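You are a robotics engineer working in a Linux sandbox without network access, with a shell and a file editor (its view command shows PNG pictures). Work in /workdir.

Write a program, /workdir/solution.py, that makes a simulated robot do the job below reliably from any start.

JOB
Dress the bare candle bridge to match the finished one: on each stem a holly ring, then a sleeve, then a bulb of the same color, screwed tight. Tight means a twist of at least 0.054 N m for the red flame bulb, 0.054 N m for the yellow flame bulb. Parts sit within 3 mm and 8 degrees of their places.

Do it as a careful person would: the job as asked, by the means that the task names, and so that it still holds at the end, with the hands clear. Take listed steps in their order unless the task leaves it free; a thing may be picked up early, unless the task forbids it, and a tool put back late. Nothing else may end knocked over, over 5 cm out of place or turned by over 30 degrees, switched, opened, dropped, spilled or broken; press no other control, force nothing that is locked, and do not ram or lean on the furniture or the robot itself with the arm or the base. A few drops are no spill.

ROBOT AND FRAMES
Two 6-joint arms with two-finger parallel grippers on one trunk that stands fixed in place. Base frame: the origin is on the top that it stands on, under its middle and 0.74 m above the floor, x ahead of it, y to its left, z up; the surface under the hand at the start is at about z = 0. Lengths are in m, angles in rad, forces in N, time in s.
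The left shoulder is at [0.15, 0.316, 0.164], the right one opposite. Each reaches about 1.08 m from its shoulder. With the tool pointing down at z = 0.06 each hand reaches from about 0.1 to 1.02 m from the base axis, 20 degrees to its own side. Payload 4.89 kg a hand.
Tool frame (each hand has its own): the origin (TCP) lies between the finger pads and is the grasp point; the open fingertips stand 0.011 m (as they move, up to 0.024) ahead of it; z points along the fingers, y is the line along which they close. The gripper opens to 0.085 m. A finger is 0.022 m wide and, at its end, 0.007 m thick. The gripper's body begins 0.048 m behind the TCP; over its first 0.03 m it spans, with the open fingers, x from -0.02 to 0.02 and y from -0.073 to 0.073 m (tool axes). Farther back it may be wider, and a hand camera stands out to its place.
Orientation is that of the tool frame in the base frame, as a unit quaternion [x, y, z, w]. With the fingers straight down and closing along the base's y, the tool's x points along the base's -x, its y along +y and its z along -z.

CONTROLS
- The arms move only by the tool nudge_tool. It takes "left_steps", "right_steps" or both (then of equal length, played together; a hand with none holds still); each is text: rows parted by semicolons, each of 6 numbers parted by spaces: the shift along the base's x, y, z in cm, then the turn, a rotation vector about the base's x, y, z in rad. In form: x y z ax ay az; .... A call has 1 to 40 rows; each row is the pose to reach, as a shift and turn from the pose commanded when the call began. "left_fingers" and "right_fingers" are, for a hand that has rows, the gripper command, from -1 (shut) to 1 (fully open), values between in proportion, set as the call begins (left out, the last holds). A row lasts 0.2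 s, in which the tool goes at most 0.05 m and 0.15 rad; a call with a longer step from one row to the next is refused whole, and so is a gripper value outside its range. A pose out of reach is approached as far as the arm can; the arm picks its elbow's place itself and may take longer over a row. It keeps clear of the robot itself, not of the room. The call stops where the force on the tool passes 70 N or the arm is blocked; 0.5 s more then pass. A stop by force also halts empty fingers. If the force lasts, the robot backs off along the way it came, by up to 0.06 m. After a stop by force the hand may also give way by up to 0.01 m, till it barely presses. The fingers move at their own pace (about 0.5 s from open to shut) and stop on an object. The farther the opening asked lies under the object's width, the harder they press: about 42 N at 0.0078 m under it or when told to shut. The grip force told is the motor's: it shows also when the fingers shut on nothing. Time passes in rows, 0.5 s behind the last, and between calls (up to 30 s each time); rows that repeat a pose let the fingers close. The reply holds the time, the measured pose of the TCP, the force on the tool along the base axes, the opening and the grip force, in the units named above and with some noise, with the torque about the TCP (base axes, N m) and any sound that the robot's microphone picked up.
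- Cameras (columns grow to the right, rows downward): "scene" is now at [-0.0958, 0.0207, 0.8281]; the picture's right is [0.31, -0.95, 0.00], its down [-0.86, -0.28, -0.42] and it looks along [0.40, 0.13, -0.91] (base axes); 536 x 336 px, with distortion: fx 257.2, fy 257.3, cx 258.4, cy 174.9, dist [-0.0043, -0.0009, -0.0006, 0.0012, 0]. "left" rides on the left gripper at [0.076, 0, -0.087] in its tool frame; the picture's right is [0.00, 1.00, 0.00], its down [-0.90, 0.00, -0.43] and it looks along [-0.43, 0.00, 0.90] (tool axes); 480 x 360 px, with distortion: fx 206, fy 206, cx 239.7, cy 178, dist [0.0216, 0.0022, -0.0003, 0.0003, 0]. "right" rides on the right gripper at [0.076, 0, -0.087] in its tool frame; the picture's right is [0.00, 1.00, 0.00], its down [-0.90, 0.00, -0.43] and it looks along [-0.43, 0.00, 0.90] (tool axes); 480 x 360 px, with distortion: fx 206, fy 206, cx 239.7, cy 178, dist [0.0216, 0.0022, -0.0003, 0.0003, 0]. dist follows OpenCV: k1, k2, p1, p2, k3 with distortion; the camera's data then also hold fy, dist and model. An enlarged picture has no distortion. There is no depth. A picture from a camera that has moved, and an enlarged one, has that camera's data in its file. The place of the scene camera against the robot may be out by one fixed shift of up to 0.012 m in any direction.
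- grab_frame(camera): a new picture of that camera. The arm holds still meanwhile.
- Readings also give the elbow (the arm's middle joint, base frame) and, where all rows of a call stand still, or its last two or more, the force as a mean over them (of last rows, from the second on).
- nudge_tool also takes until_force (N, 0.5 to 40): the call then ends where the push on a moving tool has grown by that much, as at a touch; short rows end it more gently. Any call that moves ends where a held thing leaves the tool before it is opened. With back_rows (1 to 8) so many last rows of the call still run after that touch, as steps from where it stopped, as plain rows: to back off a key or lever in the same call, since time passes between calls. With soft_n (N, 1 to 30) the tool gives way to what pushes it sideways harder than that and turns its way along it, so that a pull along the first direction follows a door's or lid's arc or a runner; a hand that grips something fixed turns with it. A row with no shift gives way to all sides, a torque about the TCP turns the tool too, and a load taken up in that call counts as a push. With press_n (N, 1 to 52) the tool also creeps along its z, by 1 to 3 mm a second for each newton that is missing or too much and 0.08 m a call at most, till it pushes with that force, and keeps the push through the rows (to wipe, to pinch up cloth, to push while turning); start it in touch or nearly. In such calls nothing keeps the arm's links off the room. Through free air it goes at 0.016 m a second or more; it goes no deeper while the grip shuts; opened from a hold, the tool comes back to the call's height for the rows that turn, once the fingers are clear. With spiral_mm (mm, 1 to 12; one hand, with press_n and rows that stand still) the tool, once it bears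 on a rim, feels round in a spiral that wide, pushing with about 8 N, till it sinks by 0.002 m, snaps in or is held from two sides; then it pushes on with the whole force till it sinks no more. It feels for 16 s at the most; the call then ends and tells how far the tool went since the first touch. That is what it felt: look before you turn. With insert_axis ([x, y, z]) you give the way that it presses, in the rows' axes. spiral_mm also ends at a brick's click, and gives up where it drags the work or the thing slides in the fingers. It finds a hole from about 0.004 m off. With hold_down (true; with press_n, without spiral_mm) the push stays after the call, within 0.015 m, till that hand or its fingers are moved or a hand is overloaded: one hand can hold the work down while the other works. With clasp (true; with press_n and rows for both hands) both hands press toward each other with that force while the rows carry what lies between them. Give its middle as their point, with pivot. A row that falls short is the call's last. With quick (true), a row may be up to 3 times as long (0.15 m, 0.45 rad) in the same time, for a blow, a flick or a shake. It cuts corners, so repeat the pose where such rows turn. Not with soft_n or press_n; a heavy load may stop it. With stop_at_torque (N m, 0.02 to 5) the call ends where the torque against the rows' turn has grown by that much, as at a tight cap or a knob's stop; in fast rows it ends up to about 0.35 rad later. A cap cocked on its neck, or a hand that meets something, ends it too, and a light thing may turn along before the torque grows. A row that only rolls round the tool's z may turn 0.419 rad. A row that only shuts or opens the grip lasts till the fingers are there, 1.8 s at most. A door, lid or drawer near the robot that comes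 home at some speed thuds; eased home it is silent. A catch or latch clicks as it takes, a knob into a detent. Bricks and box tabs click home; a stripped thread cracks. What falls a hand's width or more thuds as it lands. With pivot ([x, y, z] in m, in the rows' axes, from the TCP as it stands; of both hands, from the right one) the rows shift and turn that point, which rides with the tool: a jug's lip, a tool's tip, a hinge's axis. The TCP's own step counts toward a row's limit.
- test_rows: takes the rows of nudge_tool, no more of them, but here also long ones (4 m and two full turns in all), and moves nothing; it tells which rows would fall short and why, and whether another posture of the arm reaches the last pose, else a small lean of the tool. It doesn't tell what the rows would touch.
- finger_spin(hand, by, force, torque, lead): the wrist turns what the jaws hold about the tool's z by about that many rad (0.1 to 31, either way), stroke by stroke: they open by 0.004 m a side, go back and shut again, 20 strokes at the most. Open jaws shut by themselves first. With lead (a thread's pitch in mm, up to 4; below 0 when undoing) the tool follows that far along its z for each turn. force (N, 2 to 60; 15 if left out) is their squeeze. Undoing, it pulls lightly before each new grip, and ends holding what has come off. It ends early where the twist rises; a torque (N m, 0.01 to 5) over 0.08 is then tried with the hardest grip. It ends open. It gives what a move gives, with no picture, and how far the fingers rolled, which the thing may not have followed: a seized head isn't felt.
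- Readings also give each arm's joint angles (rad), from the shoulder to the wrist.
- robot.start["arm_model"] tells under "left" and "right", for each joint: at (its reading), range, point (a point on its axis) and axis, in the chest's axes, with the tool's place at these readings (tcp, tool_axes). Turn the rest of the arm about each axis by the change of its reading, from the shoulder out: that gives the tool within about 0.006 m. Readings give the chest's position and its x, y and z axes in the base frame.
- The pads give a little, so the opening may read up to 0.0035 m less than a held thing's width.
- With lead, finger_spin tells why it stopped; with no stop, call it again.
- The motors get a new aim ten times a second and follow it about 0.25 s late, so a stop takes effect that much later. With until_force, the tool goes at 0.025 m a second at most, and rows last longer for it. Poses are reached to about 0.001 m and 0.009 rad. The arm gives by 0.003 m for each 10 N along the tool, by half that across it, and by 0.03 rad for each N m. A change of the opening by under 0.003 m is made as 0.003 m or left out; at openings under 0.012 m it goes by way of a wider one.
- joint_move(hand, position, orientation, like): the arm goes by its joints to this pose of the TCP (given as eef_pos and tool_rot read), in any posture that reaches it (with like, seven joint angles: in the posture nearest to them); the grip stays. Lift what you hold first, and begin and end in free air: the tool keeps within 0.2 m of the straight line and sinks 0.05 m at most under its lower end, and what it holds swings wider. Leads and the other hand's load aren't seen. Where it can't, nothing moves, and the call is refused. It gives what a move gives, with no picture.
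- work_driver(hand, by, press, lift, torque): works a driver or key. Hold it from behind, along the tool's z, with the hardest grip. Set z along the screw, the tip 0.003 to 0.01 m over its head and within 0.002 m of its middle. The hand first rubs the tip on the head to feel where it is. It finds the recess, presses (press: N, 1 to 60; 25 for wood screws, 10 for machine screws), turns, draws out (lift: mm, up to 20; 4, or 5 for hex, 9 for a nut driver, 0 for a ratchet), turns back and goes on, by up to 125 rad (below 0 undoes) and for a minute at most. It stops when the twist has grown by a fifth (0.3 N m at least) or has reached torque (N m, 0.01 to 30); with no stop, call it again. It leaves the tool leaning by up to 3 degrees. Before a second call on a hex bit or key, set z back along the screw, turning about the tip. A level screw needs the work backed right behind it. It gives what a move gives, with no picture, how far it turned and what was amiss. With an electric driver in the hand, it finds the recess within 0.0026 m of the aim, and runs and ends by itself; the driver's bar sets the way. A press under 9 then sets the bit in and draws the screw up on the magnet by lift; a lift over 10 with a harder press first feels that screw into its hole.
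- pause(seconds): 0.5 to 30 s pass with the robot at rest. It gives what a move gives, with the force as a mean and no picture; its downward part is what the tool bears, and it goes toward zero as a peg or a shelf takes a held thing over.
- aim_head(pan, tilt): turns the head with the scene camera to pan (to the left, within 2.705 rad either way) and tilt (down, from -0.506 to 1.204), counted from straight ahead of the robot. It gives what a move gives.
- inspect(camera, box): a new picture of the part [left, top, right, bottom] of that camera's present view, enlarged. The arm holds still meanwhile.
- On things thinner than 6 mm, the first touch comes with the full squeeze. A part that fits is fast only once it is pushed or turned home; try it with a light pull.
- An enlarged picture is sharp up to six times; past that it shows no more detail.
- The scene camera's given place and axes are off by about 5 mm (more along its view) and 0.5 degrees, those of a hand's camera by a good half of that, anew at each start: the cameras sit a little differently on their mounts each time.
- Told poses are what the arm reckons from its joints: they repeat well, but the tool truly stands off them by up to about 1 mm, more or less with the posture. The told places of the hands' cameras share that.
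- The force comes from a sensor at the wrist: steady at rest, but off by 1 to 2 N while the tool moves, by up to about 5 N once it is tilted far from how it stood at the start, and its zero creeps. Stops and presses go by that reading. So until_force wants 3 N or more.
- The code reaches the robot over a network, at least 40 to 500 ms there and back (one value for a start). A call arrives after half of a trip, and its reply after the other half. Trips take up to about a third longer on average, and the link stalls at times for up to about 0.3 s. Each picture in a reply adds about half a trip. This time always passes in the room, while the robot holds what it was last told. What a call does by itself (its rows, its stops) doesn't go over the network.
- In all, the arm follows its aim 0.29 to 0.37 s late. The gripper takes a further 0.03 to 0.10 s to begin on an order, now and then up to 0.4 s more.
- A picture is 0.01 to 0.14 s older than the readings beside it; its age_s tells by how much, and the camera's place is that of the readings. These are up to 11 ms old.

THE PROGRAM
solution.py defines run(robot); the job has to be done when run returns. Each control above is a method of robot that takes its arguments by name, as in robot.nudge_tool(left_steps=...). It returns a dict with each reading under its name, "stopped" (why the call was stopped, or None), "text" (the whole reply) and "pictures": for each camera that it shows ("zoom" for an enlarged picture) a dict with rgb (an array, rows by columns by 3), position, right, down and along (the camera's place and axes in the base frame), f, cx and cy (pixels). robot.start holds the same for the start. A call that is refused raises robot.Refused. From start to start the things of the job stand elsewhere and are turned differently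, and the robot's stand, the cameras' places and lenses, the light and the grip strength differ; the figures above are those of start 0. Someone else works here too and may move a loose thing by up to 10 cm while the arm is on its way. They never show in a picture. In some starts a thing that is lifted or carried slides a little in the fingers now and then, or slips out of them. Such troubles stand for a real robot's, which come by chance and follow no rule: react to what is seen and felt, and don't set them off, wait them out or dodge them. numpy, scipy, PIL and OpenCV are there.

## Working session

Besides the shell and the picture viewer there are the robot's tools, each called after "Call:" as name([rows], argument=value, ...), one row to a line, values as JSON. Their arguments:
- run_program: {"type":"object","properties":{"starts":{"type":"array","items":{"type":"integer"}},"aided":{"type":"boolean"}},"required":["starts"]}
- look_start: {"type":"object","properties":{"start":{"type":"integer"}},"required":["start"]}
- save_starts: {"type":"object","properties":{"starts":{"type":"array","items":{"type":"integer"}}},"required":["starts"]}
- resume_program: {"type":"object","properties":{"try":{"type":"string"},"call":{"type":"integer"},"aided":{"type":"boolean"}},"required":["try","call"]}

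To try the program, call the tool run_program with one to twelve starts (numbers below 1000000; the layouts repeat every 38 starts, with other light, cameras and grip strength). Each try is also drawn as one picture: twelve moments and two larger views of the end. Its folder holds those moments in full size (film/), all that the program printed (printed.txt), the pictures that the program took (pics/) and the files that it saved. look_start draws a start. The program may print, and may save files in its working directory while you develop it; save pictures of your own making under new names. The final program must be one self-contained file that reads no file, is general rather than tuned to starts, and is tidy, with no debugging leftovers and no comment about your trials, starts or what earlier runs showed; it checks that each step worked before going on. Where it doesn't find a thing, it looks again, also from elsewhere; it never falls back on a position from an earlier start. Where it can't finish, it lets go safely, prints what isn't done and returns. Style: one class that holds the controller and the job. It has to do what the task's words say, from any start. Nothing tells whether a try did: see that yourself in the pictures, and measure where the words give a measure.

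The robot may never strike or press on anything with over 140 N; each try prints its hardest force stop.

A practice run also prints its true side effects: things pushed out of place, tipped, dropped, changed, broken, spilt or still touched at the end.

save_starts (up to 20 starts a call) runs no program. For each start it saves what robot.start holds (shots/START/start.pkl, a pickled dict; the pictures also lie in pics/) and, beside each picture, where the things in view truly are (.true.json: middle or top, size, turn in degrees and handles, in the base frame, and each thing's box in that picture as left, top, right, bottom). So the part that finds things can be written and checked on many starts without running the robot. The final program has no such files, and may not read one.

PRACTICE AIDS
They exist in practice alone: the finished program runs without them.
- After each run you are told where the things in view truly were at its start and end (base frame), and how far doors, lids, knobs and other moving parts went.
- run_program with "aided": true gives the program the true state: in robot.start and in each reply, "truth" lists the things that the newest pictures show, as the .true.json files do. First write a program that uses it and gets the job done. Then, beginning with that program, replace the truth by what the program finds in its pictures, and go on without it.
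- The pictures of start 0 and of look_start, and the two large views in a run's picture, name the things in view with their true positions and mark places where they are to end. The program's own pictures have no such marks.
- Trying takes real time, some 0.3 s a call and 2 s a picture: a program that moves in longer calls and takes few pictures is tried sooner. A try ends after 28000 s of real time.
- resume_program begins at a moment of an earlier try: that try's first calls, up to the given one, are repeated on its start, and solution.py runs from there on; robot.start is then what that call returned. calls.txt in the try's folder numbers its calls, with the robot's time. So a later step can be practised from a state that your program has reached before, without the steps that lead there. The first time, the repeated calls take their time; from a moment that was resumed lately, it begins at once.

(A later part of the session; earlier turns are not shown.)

```bash
cd /workdir && cat src/p5_motion.py
```

```text
# ---------------------------------------------------------------- the controller and the job

WIDE_BOX = (75, 0, 405, 248)
SURVEY_SPOTS = ((0.1, 0.16), (0.3, 0.13), (0.52, 0.13), (0.52, 0.38), (0.3, 0.38))
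SURVEY_YAWS = (-0.2, 0, 0.2, np.pi - 0.2, np.pi, np.pi + 0.2)
MOUNT_DOUBT = np.array([0.003, 0.003, 0.006, 0.005, 0.005, 0.005])
TWIST_NEEDED, TWIST_WANTED = 0.054, 0.115
# So many steps in a row may pass with no part fitted or tightened.
PATIENCE = 24


class Failed(Exception):
    """A step did not work out."""


class BridgeDresser:
    """Finds the things, and fits rings, sleeves and bulbs to the bare bridge."""

    def __init__(self, robot):
        self.robot = robot
        self.reading = dict(robot.start)
        self.hand = "left"
        self.held = None
        self.mount = {hand: np.zeros(6) for hand in HANDS}
        self.offset = {hand: np.zeros(3) for hand in HANDS}
        self.dead_ends = {hand: [] for hand in HANDS}
        self.bare = self.finished = None
        self.boards, self.parts, self.colours, self.views, self.used_spots = [], [], [], [], []
        self.tight, self.screwed = [False] * 3, [0.0] * 3
        self.wall = max(0.6, *(self.pose(hand)[0][0] + 0.03 for hand in HANDS))
        self.surveys = 0
        self.outdated = True

    # ------------------------------------------------------------ moving

    def call(self, control, **arguments):
        try:
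            reply = getattr(self.robot, control)(**arguments)
        except self.robot.Refused as reason:
            raise Failed(f"{control} was refused: {reason}") from reason
        self.reading.update(reply)
        return reply

    def pose(self, hand=None):
        """The tool's place and axes, in agreement with its camera's last picture."""
        hand = hand or self.hand
        axes = Rotation.from_quat(self.reading[f"{hand}_tool_rot"]).as_matrix()
        return self.reading[f"{hand}_eef_pos"] + self.offset[hand], axes

    def joints(self, hand=None):
        return np.delete(self.reading[f"{hand or self.hand}_joint angles"], 2)

    def gap(self):
        return self.reading[f"{self.hand}_finger_gap"]

    def fixtures(self):
        return [thing for thing in (self.bare, self.finished, *self.boards) if thing]

    def scene(self, hand, without=None, other_joints=PARKED):
        things = [thing for thing in self.fixtures() + self.parts if thing is not without]
        cloud = np.vstack([thing_balls(thing) for thing in things] + [balls([0, 0, 0.0], 0.01)])
        return Rec(things=cloud, other_arm=arm_balls(OTHER[hand], other_joints), wall=self.wall)

    def play(self, places, axes, **options):
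        place, now = self.pose()
        rows = np.hstack([100 * (places - place), Rotation.from_matrix(axes @ now.T).as_rotvec()])
        text = "; ".join(" ".join(f"{value:.4f}" for value in row) for row in rows)
        return self.call("nudge_tool", **{f"{self.hand}_steps": text}, **options)

    def follow(self, places, axes, opening=None, **options):
        """Takes the tool through these poses; returns why it was stopped, if it was."""
        if opening is not None:
            options[f"{self.hand}_fingers"] = float(np.clip(2 * opening / FULL_GAP - 1, -1, 1))
        for rows in np.array_split(np.arange(len(places)), (len(places) + 39) // 40):
            reply = self.play(places[rows], axes[rows], **options)
            if self.held and opening is None and (
                    self.gap() < self.held.width - SQUEEZE + 0.0012 or "left the tool" in reply["text"]):
                kind, self.held, self.outdated = self.held.kind, None, True
                raise Failed(f"the {kind} has slipped out of the fingers")
            if reply["stopped"]:
                return reply["stopped"]
            if short := re.search(r"out of reach.*?row (\d+)", reply["text"]):
                self.dead_ends[self.hand].append(self.joints())
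                back = np.arange(rows[int(short.group(1)) - 1])[::-1][:4]
                if len(back):
                    self.play(places[back], axes[back])
                raise Failed("a pose was out of reach")
        return None

    def feel(self, place, axes=None, shift=ROW_SHIFT, **options):
        """Moves the tool along a straight line; returns why it was stopped, if it was."""
        start = self.pose()
        places, frames = straight_path(start, (place, start[1] if axes is None else axes), shift)
        index = np.append(np.arange(len(places)), -1)
        return self.follow(places[index], frames[index], **options)

    def slide(self, place, axes=None, **options):
        stopped = self.feel(place, axes, **options)
        if stopped:
            raise Failed(f"the {self.hand} hand was stopped: {stopped}")

    def rise(self, height, **options):
        self.slide(self.pose()[0] + height * UP, **options)

    def set_fingers(self, opening):
        place, axes = self.pose()
        self.follow(np.array([place] * 4), np.array([axes] * 4), opening)

    def travel(self, goal, opening=None):
        """Takes the arm straight up, over and round all known things, and down to these joint angles."""
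        hand, start = self.hand, np.clip(self.joints(), JOINT_LOW, JOINT_HIGH)
        scene = self.scene(hand, other_joints=self.joints(OTHER[hand]))
        load, gap = self.held and thing_balls(self.held), max(self.gap(), opening or 0)

        def room(q):
            return clearance(hand, q, gap, scene, load)

        up, down = way_up(hand, start, room), way_up(hand, goal, room)[::-1]
        ends = room(np.array([up[-1], down[0]])).min(0)
        wanted = np.minimum([0, 0.02, TRAVEL_HEIGHT], ends - [0.002, 0.002, 0.015])
        route = ends[1] > 0 and room(np.array(down)).min() > -0.005 and find_route(
            hand, up[-1], down[0], lambda q: (room(q) - wanted).min(-1))
        if not route:
            raise Failed(f"no free way was found for the {hand} arm")
        path = np.vstack([joint_path(hand, way) for way in (up, route, down) if len(way) > 1] + [goal])
        arm = forward_kinematics(hand, path)
        stopped = self.follow(arm.place, arm.axes, opening)
        if stopped:
            self.outdated = True
            raise Failed(f"the {hand} arm was stopped on its way: {stopped}")

    def park(self):
        if np.abs(self.joints() - PARKED).max() > 0.1:
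            self.travel(PARKED)

    def use(self, hand):
        """Parks the other arm and goes on with this one."""
        self.hand = OTHER[hand]
        self.park()
        self.hand = hand

    def ranked(self, hand, stages, axes, gap, penalty=0.0, without=None, load=None):
        """Indices of the tool's axes that have room at their places in all stages, the best first."""
        scene = self.scene(hand, without)
        q = inverse_kinematics(hand, stages[0], axes)
        cost = 0.1 * np.nan_to_num(np.abs(q - self.joints(hand)) @ JOINT_WEIGHTS) + penalty
        room = np.full(len(axes), 0.012)
        for places in stages:
            left = np.nonzero(room > 0.0005)[0]
            q = inverse_kinematics(hand, places[left], axes[left])
            robot, things, table = clearance(hand, q, gap, scene, load).T
            for dead_end in self.dead_ends[hand]:
                robot[np.abs(q - dead_end).max(-1) < 0.15] = -1
            room[left] = np.min([room[left], robot + 0.002, things, np.sign(table + 0.002)], axis=0)
        return [i for i in np.argsort(cost - 150 * room) if room[i] > 0.0005]

    def go_to_any(self, places, axes, order, opening=None):
        """Travels to the first of these poses to which there is a way; returns its index."""
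        for i in order[:5]:
            before = self.reading["time_s"]
            try:
                self.travel(inverse_kinematics(self.hand, places[i], axes[i]), opening)
                return i
            except Failed:
                if self.reading["time_s"] > before:
                    raise
        raise Failed(f"the {self.hand} arm does not get there")
```

```bash
cd /workdir && sed -n 80,200p src/p1_shapes.py; cat src/p3_view.py src/p4_find.py
```

```text
def middle(thing):
    return thing.foot + thing.axis * thing.length / 2 if hasattr(thing, "axis") else thing.foot


def is_lying(thing):
    return abs(thing.axis[2]) < 0.7


def is_upturned(thing):
    return thing.axis[2] < -0.7


def stem_top(bridge, index):
    return bridge.foot + STEM_OFFSETS[index] * level(bridge.yaw) + STEM_TOPS[index] * UP


def seated(bridge, index, kind):
    """A part as it is to sit on one of the stems."""
    top = stem_top(bridge, index)
    foot = np.array([*top[:2], STEM_FEET[index]])
    if kind == "sleeve":
        return part(kind, foot + RING_HEIGHT * UP, length=(SHORT, TALL, SHORT)[index])
    return part(kind, foot if kind == "ring" else top - THREAD_END * UP)


def hoop(thing, height, radius, count=48):
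    """Points on a circle round a part's axis."""
    across = level(np.arange(count) * 2 * np.pi / count)[:, :2]
    across = across @ [thing.mark, np.cross(thing.axis, thing.mark)]
    return thing.foot + height * thing.axis + radius * across


def balls(centres, radius):
    centres = np.atleast_2d(centres)
    return np.column_stack([centres, np.broadcast_to(radius, len(centres))])


def rod_balls(start, end, radius, spacing=0.008):
    count = int(np.linalg.norm(np.subtract(end, start)) / spacing) + 2
    return balls(np.linspace(start, end, count), radius)


def slab_balls(thing, size, radius=0.005):
    """Balls that cover the top of a box standing on the table."""
    spans = [np.linspace(-1, 1, int(s / 0.011) + 1) * (s / 2 - 0.003) for s in size[:2]]
    along, across = (g.reshape(-1, 1) for g in np.meshgrid(*spans))
    top = thing.foot + (size[2] - 0.003) * UP
    return balls(top + along * level(thing.yaw) + across * level(thing.yaw + np.pi / 2), radius)


def thing_balls(thing):
    """A thing as rows of (x, y, z, radius), for clearance checks."""
    if thing.kind == "socket":
        return balls(thing.foot, STEM_RADIUS)
    if thing.kind == "ring":
        return balls(hoop(thing, RING_HEIGHT / 2, RING_RADIUS - 0.007, 14), 0.0075)
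    if thing.kind == "sleeve":
        ends = [thing.foot + s * thing.axis for s in (0.008, thing.length - 0.008)]
        return rod_balls(*ends, 0.0125)
    if thing.kind == "bulb":
        heights = np.array([0.005, 0.014, 0.024, 0.034, 0.044, 0.052])[:, None]
        return balls(thing.foot + heights * thing.axis, [0.006, 0.008, 0.011, 0.011, 0.008, 0.005])
    if thing.kind == "board":
        pegs = [thing.foot + s * level(thing.yaw) + 0.019 * UP for s in (-0.053, 0, 0.053)]
        return np.vstack([slab_balls(thing, BOARD_SIZE), balls(pegs, 0.008)])
    clouds = [slab_balls(thing, BRIDGE_SIZE), slab_balls(thing, STEP_SIZE)]
    for index, kinds in enumerate(thing.fitted):
        top = stem_top(thing, index)
        clouds.append(rod_balls([*top[:2], STEM_FEET[index]], top - 0.006 * UP, STEM_RADIUS))
        clouds += [thing_balls(seated(thing, index, kind)) for kind in kinds]
    return np.vstack(clouds)


def outline_balls(thing):
    """A thing as balls that also cover its sides, for what it hides in a picture."""
    cloud = thing_balls(thing)
    low = cloud[cloud[:, 2] < 0.05]
    return np.vstack([cloud] + [low * [1, 1, share, 1] for share in (0.15, 0.55)])


def changed(thing, **fields):
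    return Rec(**{**vars(thing), **fields})


def moved(thing, shift, axes=np.eye(3)):
    """A copy of a part, turned by axes and then shifted."""
    return changed(thing, foot=shift + axes @ thing.foot, axis=axes @ thing.axis, mark=axes @ thing.mark)


def turned(thing, axes):
    """A copy of a part, turned about its middle."""
    return moved(thing, middle(thing) - axes @ middle(thing), axes)


def flipped(thing):
    return turned(thing, turn(np.pi * thing.mark))


def distance_between(cloud, other):
    spans = np.linalg.norm(cloud[:, None, :3] - other[:, :3], axis=-1)
    return (spans - cloud[:, 3:] - other[:, 3]).min()


# ---------------------------------------------------------------- pictures


def make_view(picture, mount=np.zeros(6)):
    """A picture with its camera; mount corrects the camera's told place and axes."""
    told = Rotation.from_matrix([picture["right"], picture["down"], picture["along"]]).as_matrix()
    tool_axes = told.T @ CAMERA_AXES
    return Rec(
        picture=picture, rgb=picture["rgb"], f=picture["f"], centre=np.array([picture["cx"], picture["cy"]]),
        place=picture["position"] + told.T @ mount[:3], axes=turn(mount[3:]) @ told,
        tool_place=picture["position"] - tool_axes @ CAMERA_PLACE, tool_axes=tool_axes)


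def project(view, points):
    local = (points - view.place) @ view.axes.T
    return view.centre + view.f * local[..., :2] / np.maximum(local[..., 2:], 1e-3)


def on_plane(view, pixels, height):
    """Where the rays through these pixels meet a level plane."""
    flat = (np.asarray(pixels) - view.centre) / view.f
    rays = np.concatenate([flat, np.ones_like(flat[..., :1])], -1) @ view.axes
    return view.place + rays * (height - view.place[2]) / np.minimum(rays[..., 2:], -0.05)


def sample(image, pixels, border=cv2.BORDER_REPLICATE):
    flat = pixels.reshape(-1, 2).astype(np.float32)
    maps = np.pad(flat, ((0, -len(flat) % 512), (0, 0))).reshape(-1, 512, 2)
    values = cv2.remap(image, maps, None, cv2.INTER_LINEAR, borderMode=border)
    return values.reshape((-1,) + image.shape[2:])[:len(flat)].reshape(pixels.shape[:-1] + image.shape[2:])


def covered(view, cloud, margin=0.0):
    """Which pixels these balls cover."""
    mask = np.zeros(view.rgb.shape[:2], np.uint8)
    offsets = cloud[:, :3] - view.place
    depths, distances = offsets @ view.axes[2], np.linalg.norm(offsets, axis=1)
    radii = view.f * (cloud[:, 3] + margin) * np.sqrt(distances / np.maximum(depths, 1e-3) ** 3)
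    shown = depths > 0.45 * distances
    for (column, row), radius in zip(project(view, cloud[shown, :3]), radii[shown]):
        cv2.circle(mask, (int(column), int(row)), int(radius) + 1, 1, -1)
    return mask > 0


def covered_by_fingers(view, gap):
    mask = np.zeros(view.rgb.shape[:2], np.uint8)
    corners = np.array(np.meshgrid([-1, 1], [-1, 1], [-1, 1])).reshape(3, -1).T
    for centre, half in list(zip(*gripper_boxes(gap)))[5:]:
        points = view.tool_place + (centre + corners * (half + 0.002)) @ view.tool_axes.T
        cv2.fillConvexPoly(mask, cv2.convexHull(project(view, points).astype(np.int32)), 1)
    return mask > 0


def log_colours(view, blur=0.7):
    """Per pixel: the logarithms of red over green, of blue over green, and of green."""
    logs = np.log(cv2.GaussianBlur(view.rgb.astype(np.float32), (0, 0), blur) + 8)
    return np.dstack([logs[..., 0] - logs[..., 1], logs[..., 2] - logs[..., 1], logs[..., 1]])


def band(values, low, high, soft):
    """1 between low and high, falling to 0 over about soft at either side."""
    return np.clip(np.minimum(values - low, high - values) / soft + 0.5, 0, 1)


def tints(view):
    """How much redder, bluer and lighter each pixel is than the pale green table round it."""
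    maps = log_colours(view)
    small = maps[::4, ::4]
    green = (small[..., 0] < 0.04) & (small[..., 1] < -0.03) & (small[..., 1] > -0.6)
    green &= small[..., 2] > np.percentile(small[..., 2], 80) - 0.9
    table = np.median(small[green] if green.any() else small.reshape(-1, 3), axis=0)
    for tolerance in ([0.06, 0.2, 0.7], [0.03, 0.07, 0.35]):
        weight = np.all(np.abs(small - table) < tolerance, axis=-1).astype(np.float32)
        total = cv2.GaussianBlur(weight, (0, 0), 9)[..., None] + 0.01
        table = (cv2.GaussianBlur(small * weight[..., None], (0, 0), 9) + 0.01 * table) / total
    return (maps - cv2.resize(table, maps.shape[1::-1])).transpose(2, 0, 1)


def add_layers(view, hidden=False):
    """Gives the view one map for each material, and the pixels that can be trusted."""
    red, blue, light = tints(view)
    wood = band(red, 0.13, 0.48, 0.03) * band(blue, -0.48, -0.09, 0.04)
    table = band(red, -0.06, 0.05, 0.03) * band(blue, -0.14, 0.14, 0.05) * band(light, -9, 0.2, 0.08)
    cream = band(red + 0.3 * np.clip(light - 0.12, 0, 0.15), 0.05, 0.22, 0.03) * band(blue, -0.22, 0.25, 0.05)
    lacquer = band(red, 0.45, 9, 0.15) * band(blue, -0.35, 9, 0.15)
    gold = band(red, 0.1, 9, 0.05) * band(blue, -9, -0.45, 0.15)
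    holly = band(red, -9, -0.07, 0.06) * band(light, -9, -0.2, 0.1)
    view.layers = {
        "ground": np.maximum(table, wood), "table": table * band(light, -0.6, 9, 0.1),
        "cream": cream * (1 - wood),
        "holly": holly, "wood": wood, "lacquer": lacquer, "gold": gold, "light": light,
        "glass": np.minimum(lacquer + gold, 1), "bridge": np.minimum(lacquer + 0.6 * holly, 1),
    }
    view.shown = np.ones_like(red) * ~np.asarray(hidden)
    return view


# ---------------------------------------------------------------- finding things in wide pictures

TABLE_LOW, TABLE_HIGH = np.array([-0.12, -0.6]), np.array([0.72, 0.6])


def circle(radius, height, count=12):
    return radius * level(np.arange(count) * 2 * np.pi / count) + height * UP


def rectangle(half_length, half_width, height):
    along = np.linspace(-1, 1, max(4, int(half_length / 0.012))) * (half_length - 0.003)
    points = [(x, s * half_width) for s in (1, -1) for x in along]
    points += [(s * half_length, y * half_width) for s in (1, -1) for y in (-0.5, 0, 0.5)]
    return np.column_stack([points, np.full(len(points), height)])


def placed(points, poses):
    """Points of a model at each of the poses (x, y, yaw)."""
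    along, across = (level(poses[:, 2:3] + angle) for angle in (0, np.pi / 2))
    feet = (poses * [1, 1, 0])[:, None]
    return feet + points[:, :1] * along + points[:, 1:2] * across + points[:, 2:] * UP


def evidence(views, layer, points, enough=0.75):
    """The mean of a layer over each row of points; it fades where few of them are in sight."""
    total = 0
    for view in views:
        image = np.dstack([view.layers[layer] * view.shown, view.shown]).astype(np.float32)
        total = total + sample(image, project(view, points), cv2.BORDER_CONSTANT)
    value, seen = np.moveaxis(total / np.maximum(total[..., 1:], 1), -1, 0).mean(-1)
    return value / np.maximum(seen, enough)


def contrast(views, layer, inside, outside):
    """A score for poses: the layer fills the inside, and the table lies round it."""
    def score(poses):
        near, far = placed(inside, poses), placed(outside, poses)
        ground = np.minimum(1, evidence(views, "ground", far) / 0.35)
        return (evidence(views, layer, near) - evidence(views, layer, far)) * ground
    return score


def seeds(views, layer, points, spacing, yaws=(0.0,)):
    """Poses on a grid over the table at which these points show much of the layer."""
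    x, y = np.mgrid[TABLE_LOW[0]:TABLE_HIGH[0]:spacing, TABLE_LOW[1]:TABLE_HIGH[1]:spacing]
    grid = np.column_stack([x.ravel(), y.ravel(), np.zeros(x.size)])
    grid = grid[evidence(views, layer, placed(points, grid)) > 0.45]
    return (grid[:, None] + np.outer(yaws, UP)).reshape(-1, 3)


def best_poses(score, poses, steps, least, apart):
    """The local bests of a score, refined from these poses, as (score, pose)."""
    found = []
    values = score(poses) if len(poses) else np.zeros(0)
    neighbours = np.array(np.meshgrid(*[[0, -1, 1]] * 3)).reshape(3, -1).T * steps
    while values.max(initial=0) > 0.7 * least:
        pose = poses[values.argmax()]
        values[np.linalg.norm((poses - pose)[:, :2], axis=1) < apart] = 0
        for scale in (1, 0.5, 0.5, 0.25, 0.25):
            trials = score(pose + scale * neighbours)
            pose = pose + scale * neighbours[trials.argmax()]
        if trials.max() > least:
            found.append((float(trials.max()), pose))
    return found


def distinct(things):
    """Of things that would overlap, only the one with the best score."""

    def are_apart(a, b):
        columns = all(t.kind == "sleeve" and not is_lying(t) for t in (a, b))
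        return distance_between(thing_balls(a), thing_balls(b)) > (0.008 if columns else -0.007)

    kept = []
    for thing in sorted(things, key=lambda t: -t.score):
        if all(are_apart(thing, other) for other in kept):
            kept.append(thing)
    return kept


def is_gone(view, thing):
    """Whether bare table shows where the thing should be."""
    share = 0.5 if thing.kind in KINDS else 0.25
    return evidence([view], "table", thing_balls(thing)[None, :, :3], 0.4)[0] > share


def find_fixtures(views, kind):
    """The two things that look most like a bridge, or like a board."""
    layer, size, height = ("bridge", BRIDGE_SIZE, 0.014) if kind == "bridge" else ("wood", BOARD_SIZE, 0.008)
    inside, outside = (
        np.vstack([rectangle(size[0] / 2 + d, size[1] / 2 + d, height) for d in offsets])
        for offsets in ((-0.002, -0.007), (0.005, 0.012)))
    poses = seeds(views, layer, circle(0.44 * size[1], height, 8), 0.012, YAWS[:12])
    found = best_poses(contrast(views, layer, inside, outside), poses, [0.006, 0.006, 0.1], 0.4, 0.05)
    return distinct([fixture(kind, pose, score=value) for value, pose in found])[:2]


def holly_on(views, bridge):
    rings = [hoop(seated(bridge, index, "ring"), 0.01, 0.02, 12) for index in range(3)]
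    return evidence(views, "holly", np.vstack(rings)[None])[0]


def bulb_colour(views, points):
    """The colour of the glass at these points, or None where there is none."""
    red, yellow = (evidence(views, layer, points[None])[0] for layer in ("lacquer", "gold"))
    return None if red + yellow < 0.4 else "red" if red > yellow else "yellow"


def find_rings(view):
    inside = np.vstack([circle(radius, 0.01) for radius in (0.012, 0.021)])
    outside = np.vstack([circle(0.031, 0.006, 16), circle(0.002, 0.008, 4)])
    score = contrast([view], "holly", inside, outside)
    poses = seeds([view], "holly", inside[::3], 0.007)
    return [part("ring", [*pose[:2], 0], score=value)
            for value, pose in best_poses(score, poses, [0.004, 0.004, 0], 0.45, 0.03)]


def find_bulbs(view):
    along = np.linspace(0.003, 0.051, 9)
    radius = np.interp(along, *np.transpose(THREAD[:2] + GLASS))
    inside, outside = (
        np.array([(x - BULB_LENGTH / 2, s * r, BULB_RADIUS) for s in (1, -1) for x, r in zip(along, radii)])
        for radii in (radius - 0.0025, radius + 0.004))
    outside = np.vstack([outside, [(s * 0.034, y, BULB_RADIUS) for s in (1, -1) for y in (-0.003, 0, 0.003)]])
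    poses = seeds([view], "glass", circle(0.004, BULB_RADIUS, 4), 0.005, YAWS)
    found = []
    for value, pose in best_poses(contrast([view], "glass", inside, outside), poses, [0.003, 0.003, 0.13], 0.6, 0.02):
        colour = bulb_colour([view], placed(inside[np.abs(inside[:, 0]) < 0.012], pose[None])[0])
        foot = [*pose[:2], BULB_RADIUS] - BULB_LENGTH / 2 * level(pose[2])
        found.append(part("bulb", foot, level(pose[2]), colour=colour, score=value))
    return found


def find_standing_sleeves(view):
    """Cream columns with a dark hole on top."""
    found = []
    for length in (SHORT, TALL):
        heights = np.linspace(0.006, length - 0.004, 6)
        rim, hole = circle(0.0102, length), circle(0.0045, length, 6)
        inside = np.vstack([[(0, y, z) for y in (-0.007, 0.007) for z in heights], rim])
        outside = np.array([(0, y, z) for y in (-0.018, 0.018) for z in heights] + [
            (s * 0.018, y, z) for s, z in ((1, length), (-1, 0)) for y in (-0.005, 0, 0.005)])
        column = contrast([view], "cream", inside, outside)

        def score(poses):
            away = poses[:, :2] - view.place[:2]
            poses = np.column_stack([poses[:, :2], np.arctan2(away[:, 1], away[:, 0])])
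            depth = evidence([view], "light", placed(rim, poses)) - evidence([view], "light", placed(hole, poses))
            return np.minimum(column(poses), 0.4 + depth) * np.clip(depth / 0.2, 0, 1) + 0.1 * np.tanh(depth)

        poses = seeds([view], "cream", inside[::3], 0.004)
        found += [part("sleeve", [*pose[:2], 0], length=length, score=value)
                  for value, pose in best_poses(score, poses, [0.002, 0.002, 0], 0.6, 0.02)]
    return distinct(found)


def find_lying_sleeves(view):
    found = []
    poses = seeds([view], "cream", circle(0.008, SLEEVE_RADIUS, 6), 0.006, YAWS[:12])
    for length in (SHORT, TALL):
        inside, outside = (rectangle(length / 2 + d, SLEEVE_RADIUS + d, SLEEVE_RADIUS) for d in (-0.004, 0.006))
        score = contrast([view], "cream", inside, outside)
        for value, pose in best_poses(score, poses, [0.003, 0.003, 0.13], 0.65, 0.025):
            foot = [*pose[:2], SLEEVE_RADIUS] - length / 2 * level(pose[2])
            found.append(part("sleeve", foot, level(pose[2]), length=length, score=value))
    return distinct(found)


def is_in_sight(view, thing):
    """Whether the whole of a part is seen, and steeply from above."""
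    centres = thing_balls(thing)[:, :3]
    shown = sample(view.shown, project(view, centres), cv2.BORDER_CONSTANT)
    return shown.mean() > 0.85 and unit(view.place - middle(thing))[2] > 0.8
```

```bash
cd /workdir && cat src/p4b_measure.py src/p4c_grasp.py
```

```text
# ---------------------------------------------------------------- measuring things in close pictures

# How the logarithms of red, green and blue change outward across a clear edge of each sort.
ANY_CHANGE = np.zeros(3)
LIGHTER = np.array([2.0, 2.0, 0.5])
LESS_WARM = np.array([-2.5, 1.0, 1.5])
LESS_GOLD = np.array([0.0, -2.0, 2.0])
LESS_RED = np.array([-1.5, 1.5, 0.0])
LESS_CREAM = np.array([-15.0, 13.5, 0.0])
# A held bulb's foot is this much farther out and higher up than its glossy outline suggests.
BULB_BIAS = np.array([0.0018, -0.0009])


def convex_edge(view, corners, change):
    """Points along the outline of these corners, with its outward normals in the picture."""
    pixels = project(view, corners)
    order = cv2.convexHull(pixels.astype(np.float32), returnPoints=False)[:, 0]
    order = np.append(order, order[0])
    sides = np.diff(pixels[order], axis=0)
    marks = np.concatenate([[0], np.cumsum(np.linalg.norm(sides, axis=1))])
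    along = np.arange(0, marks[-1], 4.0)
    points = np.column_stack([np.interp(along, marks, c) for c in corners[order].T])
    normals = unit(sides[np.searchsorted(marks, along, "right") - 1] @ [[0, -1], [1, 0]])
    return Rec(points=points, pixels=project(view, points), normals=normals, change=change)


def outside_by(edge, pixels):
    return dot(pixels[:, None] - edge.pixels, edge.normals).max(1)


def edges_of(view, thing):
    """The edges that a part shows in a view, as rows of points, normals and colour changes."""

    def round_edge(profile, change):
        return convex_edge(view, np.vstack([hoop(thing, *row) for row in profile]), change)

    if thing.kind == "bulb":
        edges = [round_edge(THREAD, LESS_GOLD), round_edge(NECK, LESS_WARM), round_edge(GLASS, LESS_WARM)]
        for edge in edges:
            edge.shown = np.all([outside_by(other, edge.pixels) > -0.5 for other in edges], axis=0)
        if thing.gripped:
            # The lower glass mirrors the fingers, so the thread counts twice in its place.
            edges[2].shown &= (edges[2].points - thing.foot) @ thing.axis > BULB_WAIST + 0.004
            edges[1] = edges[0]
    elif thing.kind == "ring":
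        berries = hoop(thing, BERRY_HEIGHT, BERRY_CIRCLE, 6)
        facing = BERRY_RADIUS * level(YAWS) @ view.axes
        edges = [convex_edge(view, berry + facing, LESS_RED) for berry in berries]
        if thing.gripped:
            rims = [round_edge([(height, RING_BORE)], ANY_CHANGE) for height in (0, RING_HEIGHT)]
            for rim, other in (rims, rims[::-1]):
                rim.shown = outside_by(other, rim.pixels) < 0
            edges += rims
    elif thing.kind == "socket":
        edges = [round_edge([(0, SOCKET_BORE)], LIGHTER), round_edge([(0, SOCKET_RIM)], ANY_CHANGE)]
    elif unit(view.place - middle(thing)) @ thing.axis > (0.97 if thing.gripped else 0.8):
        edges = [round_edge([(thing.length, SLEEVE_BORE)], LIGHTER),
                 round_edge([(thing.length, SLEEVE_RADIUS)], ANY_CHANGE),
                 round_edge([(0, SLEEVE_BORE)], ANY_CHANGE)]
        edges[2].shown = outside_by(edges[0], edges[2].pixels) < -3
    else:
        edges = [round_edge([(0, SLEEVE_RADIUS), (thing.length, SLEEVE_RADIUS)], LESS_CREAM)]
        if thing.gripped:
            edges.append(round_edge([(thing.length, SLEEVE_BORE)], LIGHTER))
    rows = [np.hstack([e.points, e.normals, np.tile(e.change, (len(e.points), 1))])[getattr(e, "shown", ...)]
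            for e in edges]
    return np.split(np.vstack(rows), [3, 5], axis=1)


def edge_strength(logs, pixels, normals, changes, width):
    """How clearly (up to 1) the expected edges lie at these pixels."""
    step = sample(logs, pixels + width * normals) - sample(logs, pixels - width * normals)
    return np.tanh(np.where(changes.any(-1), dot(step, changes), 2 * np.linalg.norm(step, axis=-1)))


def shifts(*vectors):
    return [np.concatenate([v, np.zeros(3)]) for v in vectors]


def turns(*vectors):
    return [np.concatenate([np.zeros(3), v]) for v in vectors]


def swings(thing, *vectors):
    """Turns about a part's top end."""
    return [np.concatenate([np.cross(thing.length / 2 * thing.axis, v), v]) for v in vectors]


def displaced(points, centre, twists):
    """The points after each of the twists (a shift, and a turn about the centre)."""
    return (points - centre) @ turn(twists[:, 3:]).transpose(0, 2, 1) + centre + twists[:, None, :3]


def fit_edges(view, thing, wide, fine=()):
    """Moves a part till its edges match the picture; its score is the share that then does.

    wide and fine are the ways in which it may be off, each as large as is likely; along the wide
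    ones it is searched for.
    """
    moves, centre = np.array([*wide, *fine]), middle(thing)
    colours = view.rgb.astype(np.float32)
    logs = np.log(colours + 15)
    millimetre = 0.001 * view.f / ((thing.foot - view.place) @ view.axes[2])

    def posed(amounts):
        twist = amounts @ moves
        return moved(turned(thing, turn(twist[3:])), twist[:3])

    count = round(5000 ** (1 / len(wide))) // 2 * 2 + 1
    grid = np.array(np.meshgrid(*[np.linspace(-2.5, 2.5, count)] * len(wide))).reshape(len(wide), -1).T
    grid = np.pad(grid, ((0, 0), (0, len(fine))))
    points, normals, changes = (rows[::len(rows) // 90 + 1] for rows in edges_of(view, thing))
    blur = max(1.0, 2000 * millimetre * np.linalg.norm(moves[:len(wide), :3], axis=1).min(
        where=moves[:len(wide), :3].any(1), initial=1) / count)
    pixels = project(view, displaced(points, centre, grid @ moves))
    scores = edge_strength(cv2.GaussianBlur(logs, (0, 0), blur), pixels, normals, changes, blur).mean(-1)
    amounts = grid[np.argmax(scores - 0.002 * dot(grid, grid))]

    colours, logs = (cv2.GaussianBlur(image, (0, 0), 0.8) for image in (colours, logs))
    tolerance = max(0.6, 0.12 * millimetre)
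    for reach in np.maximum(3 * tolerance, np.array([2.5, 1.5, 0.8, 0.5]) * blur):
        now = posed(amounts)
        points, normals, changes = edges_of(view, now)
        pixels, across = project(view, points), np.linspace(-reach, reach, 25)[:, None]
        line = pixels + across[..., None] * normals
        rise = np.linalg.norm(sample(colours, line + normals) - sample(colours, line - normals), axis=-1)
        strength = edge_strength(logs, line, normals, changes, 2.0)
        rise *= np.clip(strength / 0.2, 0, 1)
        peak = np.maximum(rise - 0.7 * rise.max(0), 0) * (np.abs(across - across[rise.argmax(0), 0]) < 2.1)
        offsets = (peak * across).sum(0) / (peak.sum(0) + 1e-9)
        found = (rise.max(0) > 4) & (np.abs(offsets) < 0.9 * reach)
        slopes = 100 * dot(project(view, displaced(points, middle(now), moves / 100)) - pixels, normals)
        step = np.zeros(len(moves))
        for spread in np.geomspace(reach, tolerance, 6):
            weights = found / (spread**2 + (step @ slopes - offsets) ** 2) * 40 / len(found)
            step = np.linalg.solve((slopes * weights) @ slopes.T + np.eye(len(moves)),
                                   slopes @ (weights * offsets) - amounts)
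        amounts = amounts + step
    return changed(posed(amounts), score=np.mean(found & (np.abs(step @ slopes - offsets) < 1.5 * tolerance)))


def at_height(view, thing, point, height):
    """The part, slid along the line of sight till this point of it has the given height."""
    return moved(thing, on_plane(view, project(view, point), height) - point)


def grounded(view, thing):
    """The part set on the table, if it was measured to be nearly there."""
    height = {"sleeve": SLEEVE_RADIUS, "bulb": BULB_RADIUS}.get(thing.kind, 0) * is_lying(thing)
    point = middle(thing) + (0 if is_lying(thing) else thing.length / 2 * UP)
    height += 0 if is_lying(thing) else thing.length
    return at_height(view, thing, point, height) if point[2] < height + 0.005 else thing


def measure_socket(view, top, doubt=0.003):
    depth = shifts(1.5 * doubt * unit(top - view.place))
    rough = fit_edges(view, part("socket", top), shifts(*doubt * np.eye(3)[:2]), depth)
    socket = fit_edges(view, part("socket", at_height(view, rough, rough.foot, top[2]).foot),
                       shifts(*0.0006 * np.eye(3)[:2]) + depth)
    return at_height(view, socket, socket.foot, top[2])


def drips(view, sleeve, start):
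    """How strongly a lying sleeve is streaked along its length, from this height on."""
    across = unit(np.cross(sleeve.axis, view.place - sleeve.foot))
    angles = np.linspace(-0.95, 0.95, 48)[:, None, None]
    surface = SLEEVE_RADIUS * (np.sin(angles) * across + np.cos(angles) * np.cross(across, sleeve.axis))
    points = sleeve.foot + surface + np.linspace(start, start + 0.008, 12)[:, None] * sleeve.axis
    shades = sample(log_colours(view)[..., 2], project(view, points)).mean(1)
    return np.std(shades[4:] + shades[:-4] - 2 * shades[2:-2])


def measure_ring(view, ring, sideways):
    """A ring is measured by its berries; one that shows none lies upside down."""
    fine = shifts(0.003 * unit(middle(ring) - view.place)) + turns(*0.02 * np.eye(3)[:2])
    best = fit_edges(view, flipped(ring) if is_upturned(ring) else ring, sideways + turns(0.21 * UP), fine)
    if best.score < 0.4:
        for outline in find_rings(add_layers(changed(view))):
            if outline.score > 0.8 and np.linalg.norm(middle(outline) - middle(ring)) < 0.015:
                return flipped(outline)
    return best


def measure_lying(view, thing, sideways, sure):
    """A lying bulb or sleeve; unless sure, also which way round it is and how long."""
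    wide = sideways + turns(30 * np.linalg.norm(sideways[0]) * UP)
    fine = shifts(0.003 * unit(middle(thing) - view.place)) + turns(0.02 * unit(np.cross(UP, thing.axis)))
    guesses = [thing]
    if not sure and thing.kind == "bulb":
        guesses.append(flipped(thing))
    elif not sure:
        other = SHORT + TALL - thing.length
        guesses.append(changed(thing, length=other, foot=middle(thing) - other / 2 * thing.axis))
    best = max((fit_edges(view, guess, wide, fine) for guess in guesses), key=lambda t: t.score)
    if not sure and thing.kind == "sleeve" and drips(view, best, 0.002) > drips(view, flipped(best), 0.002):
        return flipped(best)
    return best


def measure_standing(view, sleeve, sideways, sure):
    """A sleeve that stands on the table or on a peg; unless sure, also how long it is."""
    top = sleeve.foot + sleeve.length * sleeve.axis
    ray, tilts = unit(top - view.place), turns(*0.004 * np.eye(3)[:2])
    if sure:
        return fit_edges(view, sleeve, sideways, shifts(0.001 * ray) + tilts)
    guesses = [at_height(view, sleeve, top, length + 0.006) for length in (SHORT, TALL)]
    best = max((fit_edges(view, guess, sideways + shifts(0.005 * ray), tilts) for guess in guesses),
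               key=lambda t: t.score)
    top = best.foot + best.length * best.axis
    length = SHORT if top[2] < (SHORT + TALL) / 2 + 0.005 else TALL
    return changed(best, length=length, foot=top - length * best.axis)


def measure_loose(view, thing, doubt=0.004, sure=False):
    """The pose of a part on the table."""
    sideways = shifts(*doubt * np.eye(3)[:2])
    if thing.kind == "ring":
        return measure_ring(view, thing, sideways)
    return (measure_lying if is_lying(thing) else measure_standing)(view, thing, sideways, sure)


def measure_held(view, thing):
    """The pose of a part that may have slid between the fingers."""
    x, y, z = view.tool_axes.T
    ray = unit(middle(thing) - view.place)
    if thing.kind == "ring":
        wide = shifts(0.003 * np.cross(ray, y), 0.001 * y) + turns(0.21 * thing.axis)
        fine = shifts(0.003 * ray) + turns(0.08 * y, 0.04 * np.cross(y, thing.axis))
    else:
        wide = shifts(0.003 * x, 0.003 * z) + turns(0.06 * y)
        fine = shifts(0.001 * y) + turns(0.02 * x, 0.02 * z)
    seen = fit_edges(view, changed(thing, gripped=True), wide, fine)
    if thing.kind == "sleeve" and -ray @ seen.axis > 0.97:
        wide = swings(seen, 0.04 * y, 0.008 * np.cross(y, seen.axis))
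        seen = max(seen, fit_edges(view, seen, wide, shifts(*0.001 * np.eye(3))), key=lambda t: t.score)
    if thing.kind == "bulb":
        seen = moved(seen, BULB_BIAS @ [unit(z - (z @ seen.axis) * seen.axis), seen.axis])
    return changed(seen, gripped=False)


def measure_fitted(view, thing):
    """The pose of a part on a stem."""
    sideways = shifts(*0.002 * np.eye(3)[:2])
    third = turns(0.21 * UP) if thing.kind == "ring" else shifts(0.004 * UP)
    return fit_edges(view, thing, sideways + third, shifts(0.003 * UP) + turns(*0.03 * np.eye(3)[:2]))


def find_parts(view):
    """The loose parts in a view; their scores favour a view from straight above."""
    guesses = find_rings(view) + find_bulbs(view) + find_standing_sleeves(view) + find_lying_sleeves(view)
    found = []
    for guess in filter(lambda thing: is_in_sight(view, thing), guesses):
        thing = grounded(view, measure_loose(view, guess))
        if thing.score > 0.4:
            steepness = unit(view.place - middle(thing))[2]
            found.append(changed(thing, score=(guess.score + thing.score) / 2 * steepness))
    return distinct(found)


# ---------------------------------------------------------------- ways to hold the parts

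WIDTH = {"ring": 0.049, "sleeve": 0.023, "bulb": 0.0215}
PLAY, SQUEEZE = 0.01, 0.005
PAD_HALF_WIDTH, PAD_CLEARANCE = 0.011, 0.0012
TOPPLING_LEAN = 0.9
# What a grasp allows: to put the part on a stem, to stand it up, or only to put it elsewhere.
TO_STEM, TO_STAND, TO_MOVE = 2, 1, 0


def grasp_lying(thing, skew, lean):
    """A lying part is raised with the camera at its top end and the fingers leaning to its foot."""
    endwise, askew = abs(np.sin(skew)) > 0.9, 0.1 < abs(np.sin(skew)) < 0.9
    raising = skew == 0 and 0 < lean < 0.6
    width = thing.length if endwise else WIDTH[thing.kind]
    axes = tool_down(heading(-thing.axis) + skew, lean)
    point = middle(thing) if thing.kind == "bulb" or not raising else thing.foot + (thing.length - 0.02) * thing.axis
    across = 0.005 * np.sign(lean) * endwise
    depth = (BULB_RADIUS - PAD_CLEARANCE - (PAD_HALF_WIDTH - abs(across)) * abs(np.sin(lean))) / np.cos(lean)
    return Rec(place=point + axes @ [-across, 0, depth - fingertip(width)], axes=axes, width=width,
               opening=width + PLAY * (1 + askew), penalty=2 * abs(lean - 0.35) + 2 * endwise + 3 * askew,
               use=TO_MOVE if not raising else TO_STEM if thing.kind == "bulb" else TO_STAND)


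def grasp_standing(thing, yaw, lean):
    """A ring or a standing sleeve goes to its stem with the camera over its bore."""
    width, axes = WIDTH[thing.kind], tool_down(yaw, lean)
    if thing.kind == "ring":
        corner = axes @ [-PAD_HALF_WIDTH, 0, fingertip(width)]
        offset = PAD_CLEARANCE * UP - corner + 0.004 * level(yaw)
    else:
        offset = (thing.length - 0.006) * UP - (axes @ CAMERA_PLACE) * [1, 1, 0] * (lean < -0.5)
    tilt = turn_between(UP, thing.axis)
    return Rec(place=thing.foot + tilt @ offset, axes=tilt @ axes, width=width, opening=width + PLAY,
               penalty=3 * abs(lean + 0.6), use=TO_STEM if lean < -0.4 else TO_MOVE)


def grasp_upturned(thing, yaw, lean):
    """A ring that lies on its berries is taken with a lean, to be put down with the opposite one."""
    width, axes = WIDTH["ring"], tool_down(yaw, lean)
    corner = axes @ [-PAD_HALF_WIDTH, 0, fingertip(width)]
    offset = (PAD_CLEARANCE - RING_HEIGHT / 2) * UP - corner + (0.009 + 0.01 * lean) * level(yaw)
    return Rec(place=middle(thing) + offset, axes=axes, width=width, opening=width + PLAY,
               penalty=0.0, use=TO_STAND if lean < -1 else TO_MOVE)


def grasps_of(thing):
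    """Tool poses that hold a part, each with a way to it from straight above and one from behind."""
    if is_lying(thing):
        skews = np.add.outer([0, np.pi], [0, -0.35, 0.35, np.pi / 2]).ravel()
        leans = (0.4, 0.55, 0.25, 0.1, 0.75, -0.15, -0.45, -0.75)
        grasps = [grasp_lying(thing, skew, lean) for skew in skews for lean in leans]
    elif is_upturned(thing):
        grasps = [grasp_upturned(thing, yaw, lean) for lean in (-1.05, -0.55, -0.1) for yaw in YAWS]
    else:
        leans = {"ring": (-0.55, -0.7, -0.1), "sleeve": (-0.7, -0.1)}[thing.kind]
        grasps = [grasp_standing(thing, yaw, lean) for lean in leans for yaw in YAWS]
    return [changed(grasp, above=grasp.place + 0.012 * UP + 0.038 * way, penalty=grasp.penalty + extra)
            for grasp in grasps if grasp.opening < FULL_GAP for way, extra in ((UP, 0), (-grasp.axes[:, 2], 1.5))]


def stacked(records, field):
    return np.array([getattr(record, field) for record in records])


def as_held(thing, place, axes):
    """A part in the frame of a tool at this pose."""
    return moved(thing, -axes.T @ place, axes.T)


def poses_for(held, point, up=None):
    """Tool poses, turned about the vertical, that bring the middle of a held part to a point.

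    up is the direction in the tool's frame that is to point up: the part's axis if left out.
    """
    axes = turn(YAWS[:, None] * UP) @ turn_between(held.axis if up is None else up, UP)
    return point - axes @ middle(held), axes


def resting(held):
    """How a held part is put down: the way in the tool's frame that points up, and its middle's height."""
    along = held.up @ held.axis
    if held.use == TO_STAND and held.kind == "ring":
        up = tool_down(0.0, TOPPLING_LEAN)[2]
        return up, RING_RADIUS * np.linalg.norm(np.cross(up, held.axis)) + RING_HEIGHT / 2 * up @ held.axis
    if held.use == TO_STAND or abs(along) > 0.7:
        return held.axis * (-1 if along < -0.7 else 1), held.length / 2
    return unit(held.up - along * held.axis), BULB_RADIUS


def settled(thing):
    """A part after it was let go: a ring that stood on its rim has toppled."""
    if thing.kind == "ring" and is_lying(thing):
        return part("ring", (middle(thing) - 0.015 * thing.axis) * [1, 1, 0], score=0.5)
    return changed(thing, score=0.5)


def looking_past(held, places, axes):
    """Tool places, drawn back from a stem's mouth, from which it is seen past the held part."""
    over, back = {"ring": (0.025, 0.045), "sleeve": (0.02, 0.04), "bulb": (0.04, 0.0)}[held.kind]
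    return places + over * UP - back * unit(axes[..., 2] * [1, 1, 0])
```

```bash
cd /workdir && cat src/p6_look.py
```

```text
    # ------------------------------------------------------------ looking

    def picture(self, box):
        reply = self.call("inspect", camera=self.hand, box=[int(round(edge)) for edge in box])
        view = make_view(reply["pictures"]["zoom"], self.mount[self.hand])
        self.offset[self.hand] = view.tool_place - self.reading[f"{self.hand}_eef_pos"]
        return view

    def close_up(self, thing, margin=0.012):
        """An enlarged picture of a part and this much round it."""
        place, axes = self.pose()
        wide = self.robot.start["pictures"][self.hand]
        camera = Rec(place=place + axes @ CAMERA_PLACE, axes=CAMERA_AXES @ axes.T,
                     f=wide["f"], centre=np.array([wide["cx"], wide["cy"]]))
        cloud, size = thing_balls(thing), np.array(wide["rgb"].shape[1::-1])
        pixels = project(camera, cloud[:, :3])
        reach = camera.f * (cloud[:, 3:] + margin) / ((cloud[:, :3] - camera.place) @ camera.axes[2:].T)
        low, high = (pixels - reach).min(0), (pixels + reach).max(0)
        half = np.clip(((high - low) / size).max(), 1 / 6, 1) * size / 2
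        centre = np.clip((low + high) / 2, half, size - half)
        return self.picture([*(centre - half), *(centre + half)])

    def wide_view(self):
        """A picture of the table under the hand, with the robot and its load blanked."""
        view = self.picture(WIDE_BOX)
        clouds = [TRUNK] + [arm_balls(hand, self.joints(hand))[4 * (hand == self.hand):] for hand in HANDS]
        if self.held:
            clouds.append(thing_balls(moved(self.held, *self.pose())))
        return add_layers(view, covered(view, np.vstack(clouds), 0.004) | covered_by_fingers(view, self.gap()))

    def look_from_above(self, point, distance, yaws=YAWS, leans=(0, -0.25, 0.25, -0.5, 0.5)):
        """Brings the camera over a point, which then lies in the picture's free part."""
        options = np.array([(yaw, lean, extra) for extra in (0, 0.06) for lean in leans for yaw in yaws])
        axes = np.array([tool_down(yaw, lean - 0.14) for yaw, lean, _ in options])
        sight = (distance + options[:, 2:]) * [-np.sin(0.14), 0, np.cos(0.14)]
        places = point - dot(axes, (CAMERA_PLACE + sight)[:, None])
        order = self.ranked(self.hand, [places], axes, self.gap(), penalty=np.abs(options) @ [0, 4, 12],
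                            load=self.held and thing_balls(self.held))
        self.go_to_any(places, axes, order)

    def survey(self):
        """Looks over the whole table, each time from other places, and notes all things anew."""
        shift = np.random.default_rng(self.surveys).uniform(-0.04, 0.04, 2) * (self.surveys > 0)
        self.surveys += 1
        views = []
        for hand in (self.hand, OTHER[self.hand]):
            if not self.held:
                self.use(hand)
            for x, y in SURVEY_SPOTS + shift:
                try:
                    self.look_from_above(np.array([x, SIDE[hand] * y, 0]), 0.38, SURVEY_YAWS)
                    views.append(self.wide_view())
                except Failed as failure:
                    print(f"One view is left out: {failure}")
        if not views:
            raise Failed("the table could not be looked at")
        self.note_fixtures(views)
        self.parts, self.views = [], views
        for view in views:
            self.note_parts(view)
        self.outdated = False
        if self.mount[self.hand].any() and not self.held:
            self.check_stems()

    def note_fixtures(self, views):
        self.boards = find_fixtures(views, "board")
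        bridges = find_fixtures(views, "bridge")
        if len(bridges) < 2:
            raise Failed("the two bridges were not both seen")
        if self.bare:
            finished, bare = sorted(bridges, key=lambda b: np.linalg.norm(b.foot - self.finished.foot))
        else:
            bare, finished = sorted(bridges, key=lambda b: holly_on(views, b))
            waists = [hoop(seated(finished, i, "bulb"), BULB_WAIST, 0.005, 8) for i in range(3)]
            self.colours = [bulb_colour(views, points) for points in waists]
            if None in self.colours:
                raise Failed("the bulbs of the finished bridge were not seen")
        before = self.bare or changed(bare, yaw=finished.yaw)
        bare.yaw += np.pi * round((before.yaw - bare.yaw) / np.pi)
        unmoved = max(np.linalg.norm(stem_top(bare, i) - stem_top(before, i)) for i in (0, 2)) < 0.006
        self.bare = before if unmoved and self.bare else changed(bare, fitted=before.fitted)
        self.finished = changed(finished, fitted=[KINDS] * 3)
        self.wall = self.finished.foot[0] + 0.13

    def note_parts(self, view):
        """Adds the loose parts in a view, and forgets those that it shows to be gone."""
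        bridges = np.vstack([outline_balls(self.bare), outline_balls(self.finished)])
        view.shown = view.shown * ~covered(view, bridges, 0.003)
        solid = np.vstack([thing_balls(thing) for thing in self.fixtures()])
        found = [thing for thing in find_parts(view) if middle(thing)[0] < self.wall - 0.03
                 and not (is_lying(thing) and distance_between(thing_balls(thing), solid) < -0.009)]
        self.parts = distinct(found + [thing for thing in self.parts if not is_gone(view, thing)])

    def look_round(self, point):
        """Looks at the table round a point and brings the things there up to date."""
        self.look_from_above(point * [1, 1, 0], 0.28)
        view = self.wide_view()
        if any(is_gone(view, thing) for thing in self.fixtures()):
            self.outdated = True
            raise Failed("a bridge or a board is no longer where it was")
        for thing in self.parts:
            thing.score *= 0.7
        self.note_parts(view)
        return view

    def check_stems(self):
        """Notes the parts that have come to sit on their stems unseen."""
        across = self.bare.yaw + np.add.outer([-np.pi / 2, np.pi / 2], [0, -0.4, 0.4]).ravel()
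        self.look_from_above(stem_top(self.bare, 1), 0.22, across, (0.5, -0.5))
        for index, kinds in enumerate(self.bare.fitted):
            for kind in KINDS[len(kinds):][:1]:
                seat = seated(self.bare, index, kind)
                if measure_fitted(self.close_up(seat), seat).score > 0.5:
                    kinds.append(kind)

    def calibrate(self):
        """Finds how the hand's camera really sits, and the bridge's place, from views of its stems."""
        sightings = []
        for quarter, distance in enumerate((0.2, 0.15, 0.23, 0.16)):
            yaws = self.bare.yaw + np.pi / 2 * (quarter + 0.5) + np.linspace(-0.5, 0.5, 5)
            try:
                self.look_from_above(stem_top(self.bare, 1), distance, yaws)
            except Failed as failure:
                print(f"One view is left out: {failure}")
                continue
            for index in range(3):
                view = self.close_up(part("socket", stem_top(self.bare, index)), 0.015)
                socket = measure_socket(view, stem_top(self.bare, index), 0.005)
                if socket.score > 0.35:
                    sightings.append((view.picture, index, project(view, socket.foot)))

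        def misfits(values):
            bridge, errors = fixture("bridge", values[6:]), [values[:6] / MOUNT_DOUBT]
            for picture, index, pixel in sightings:
                seen = on_plane(make_view(picture, values[:6]), pixel, STEM_TOPS[index])
                errors.append((seen - stem_top(bridge, index))[:2] / 0.0003)
            return np.concatenate(errors)

        start = [*self.mount[self.hand], *self.bare.foot[:2], self.bare.yaw]
        fit = least_squares(misfits, least_squares(misfits, start, loss="soft_l1").x, loss="cauchy")
        if np.sum(np.linalg.norm(fit.fun[6:].reshape(-1, 2), axis=1) < 3) < max(6, 0.7 * len(sightings)):
            self.outdated = True
            raise Failed("the views of the bare bridge's stems do not agree")
        self.mount[self.hand] = fit.x[:6]
        self.bare = fixture("bridge", fit.x[6:], fitted=self.bare.fitted)
```

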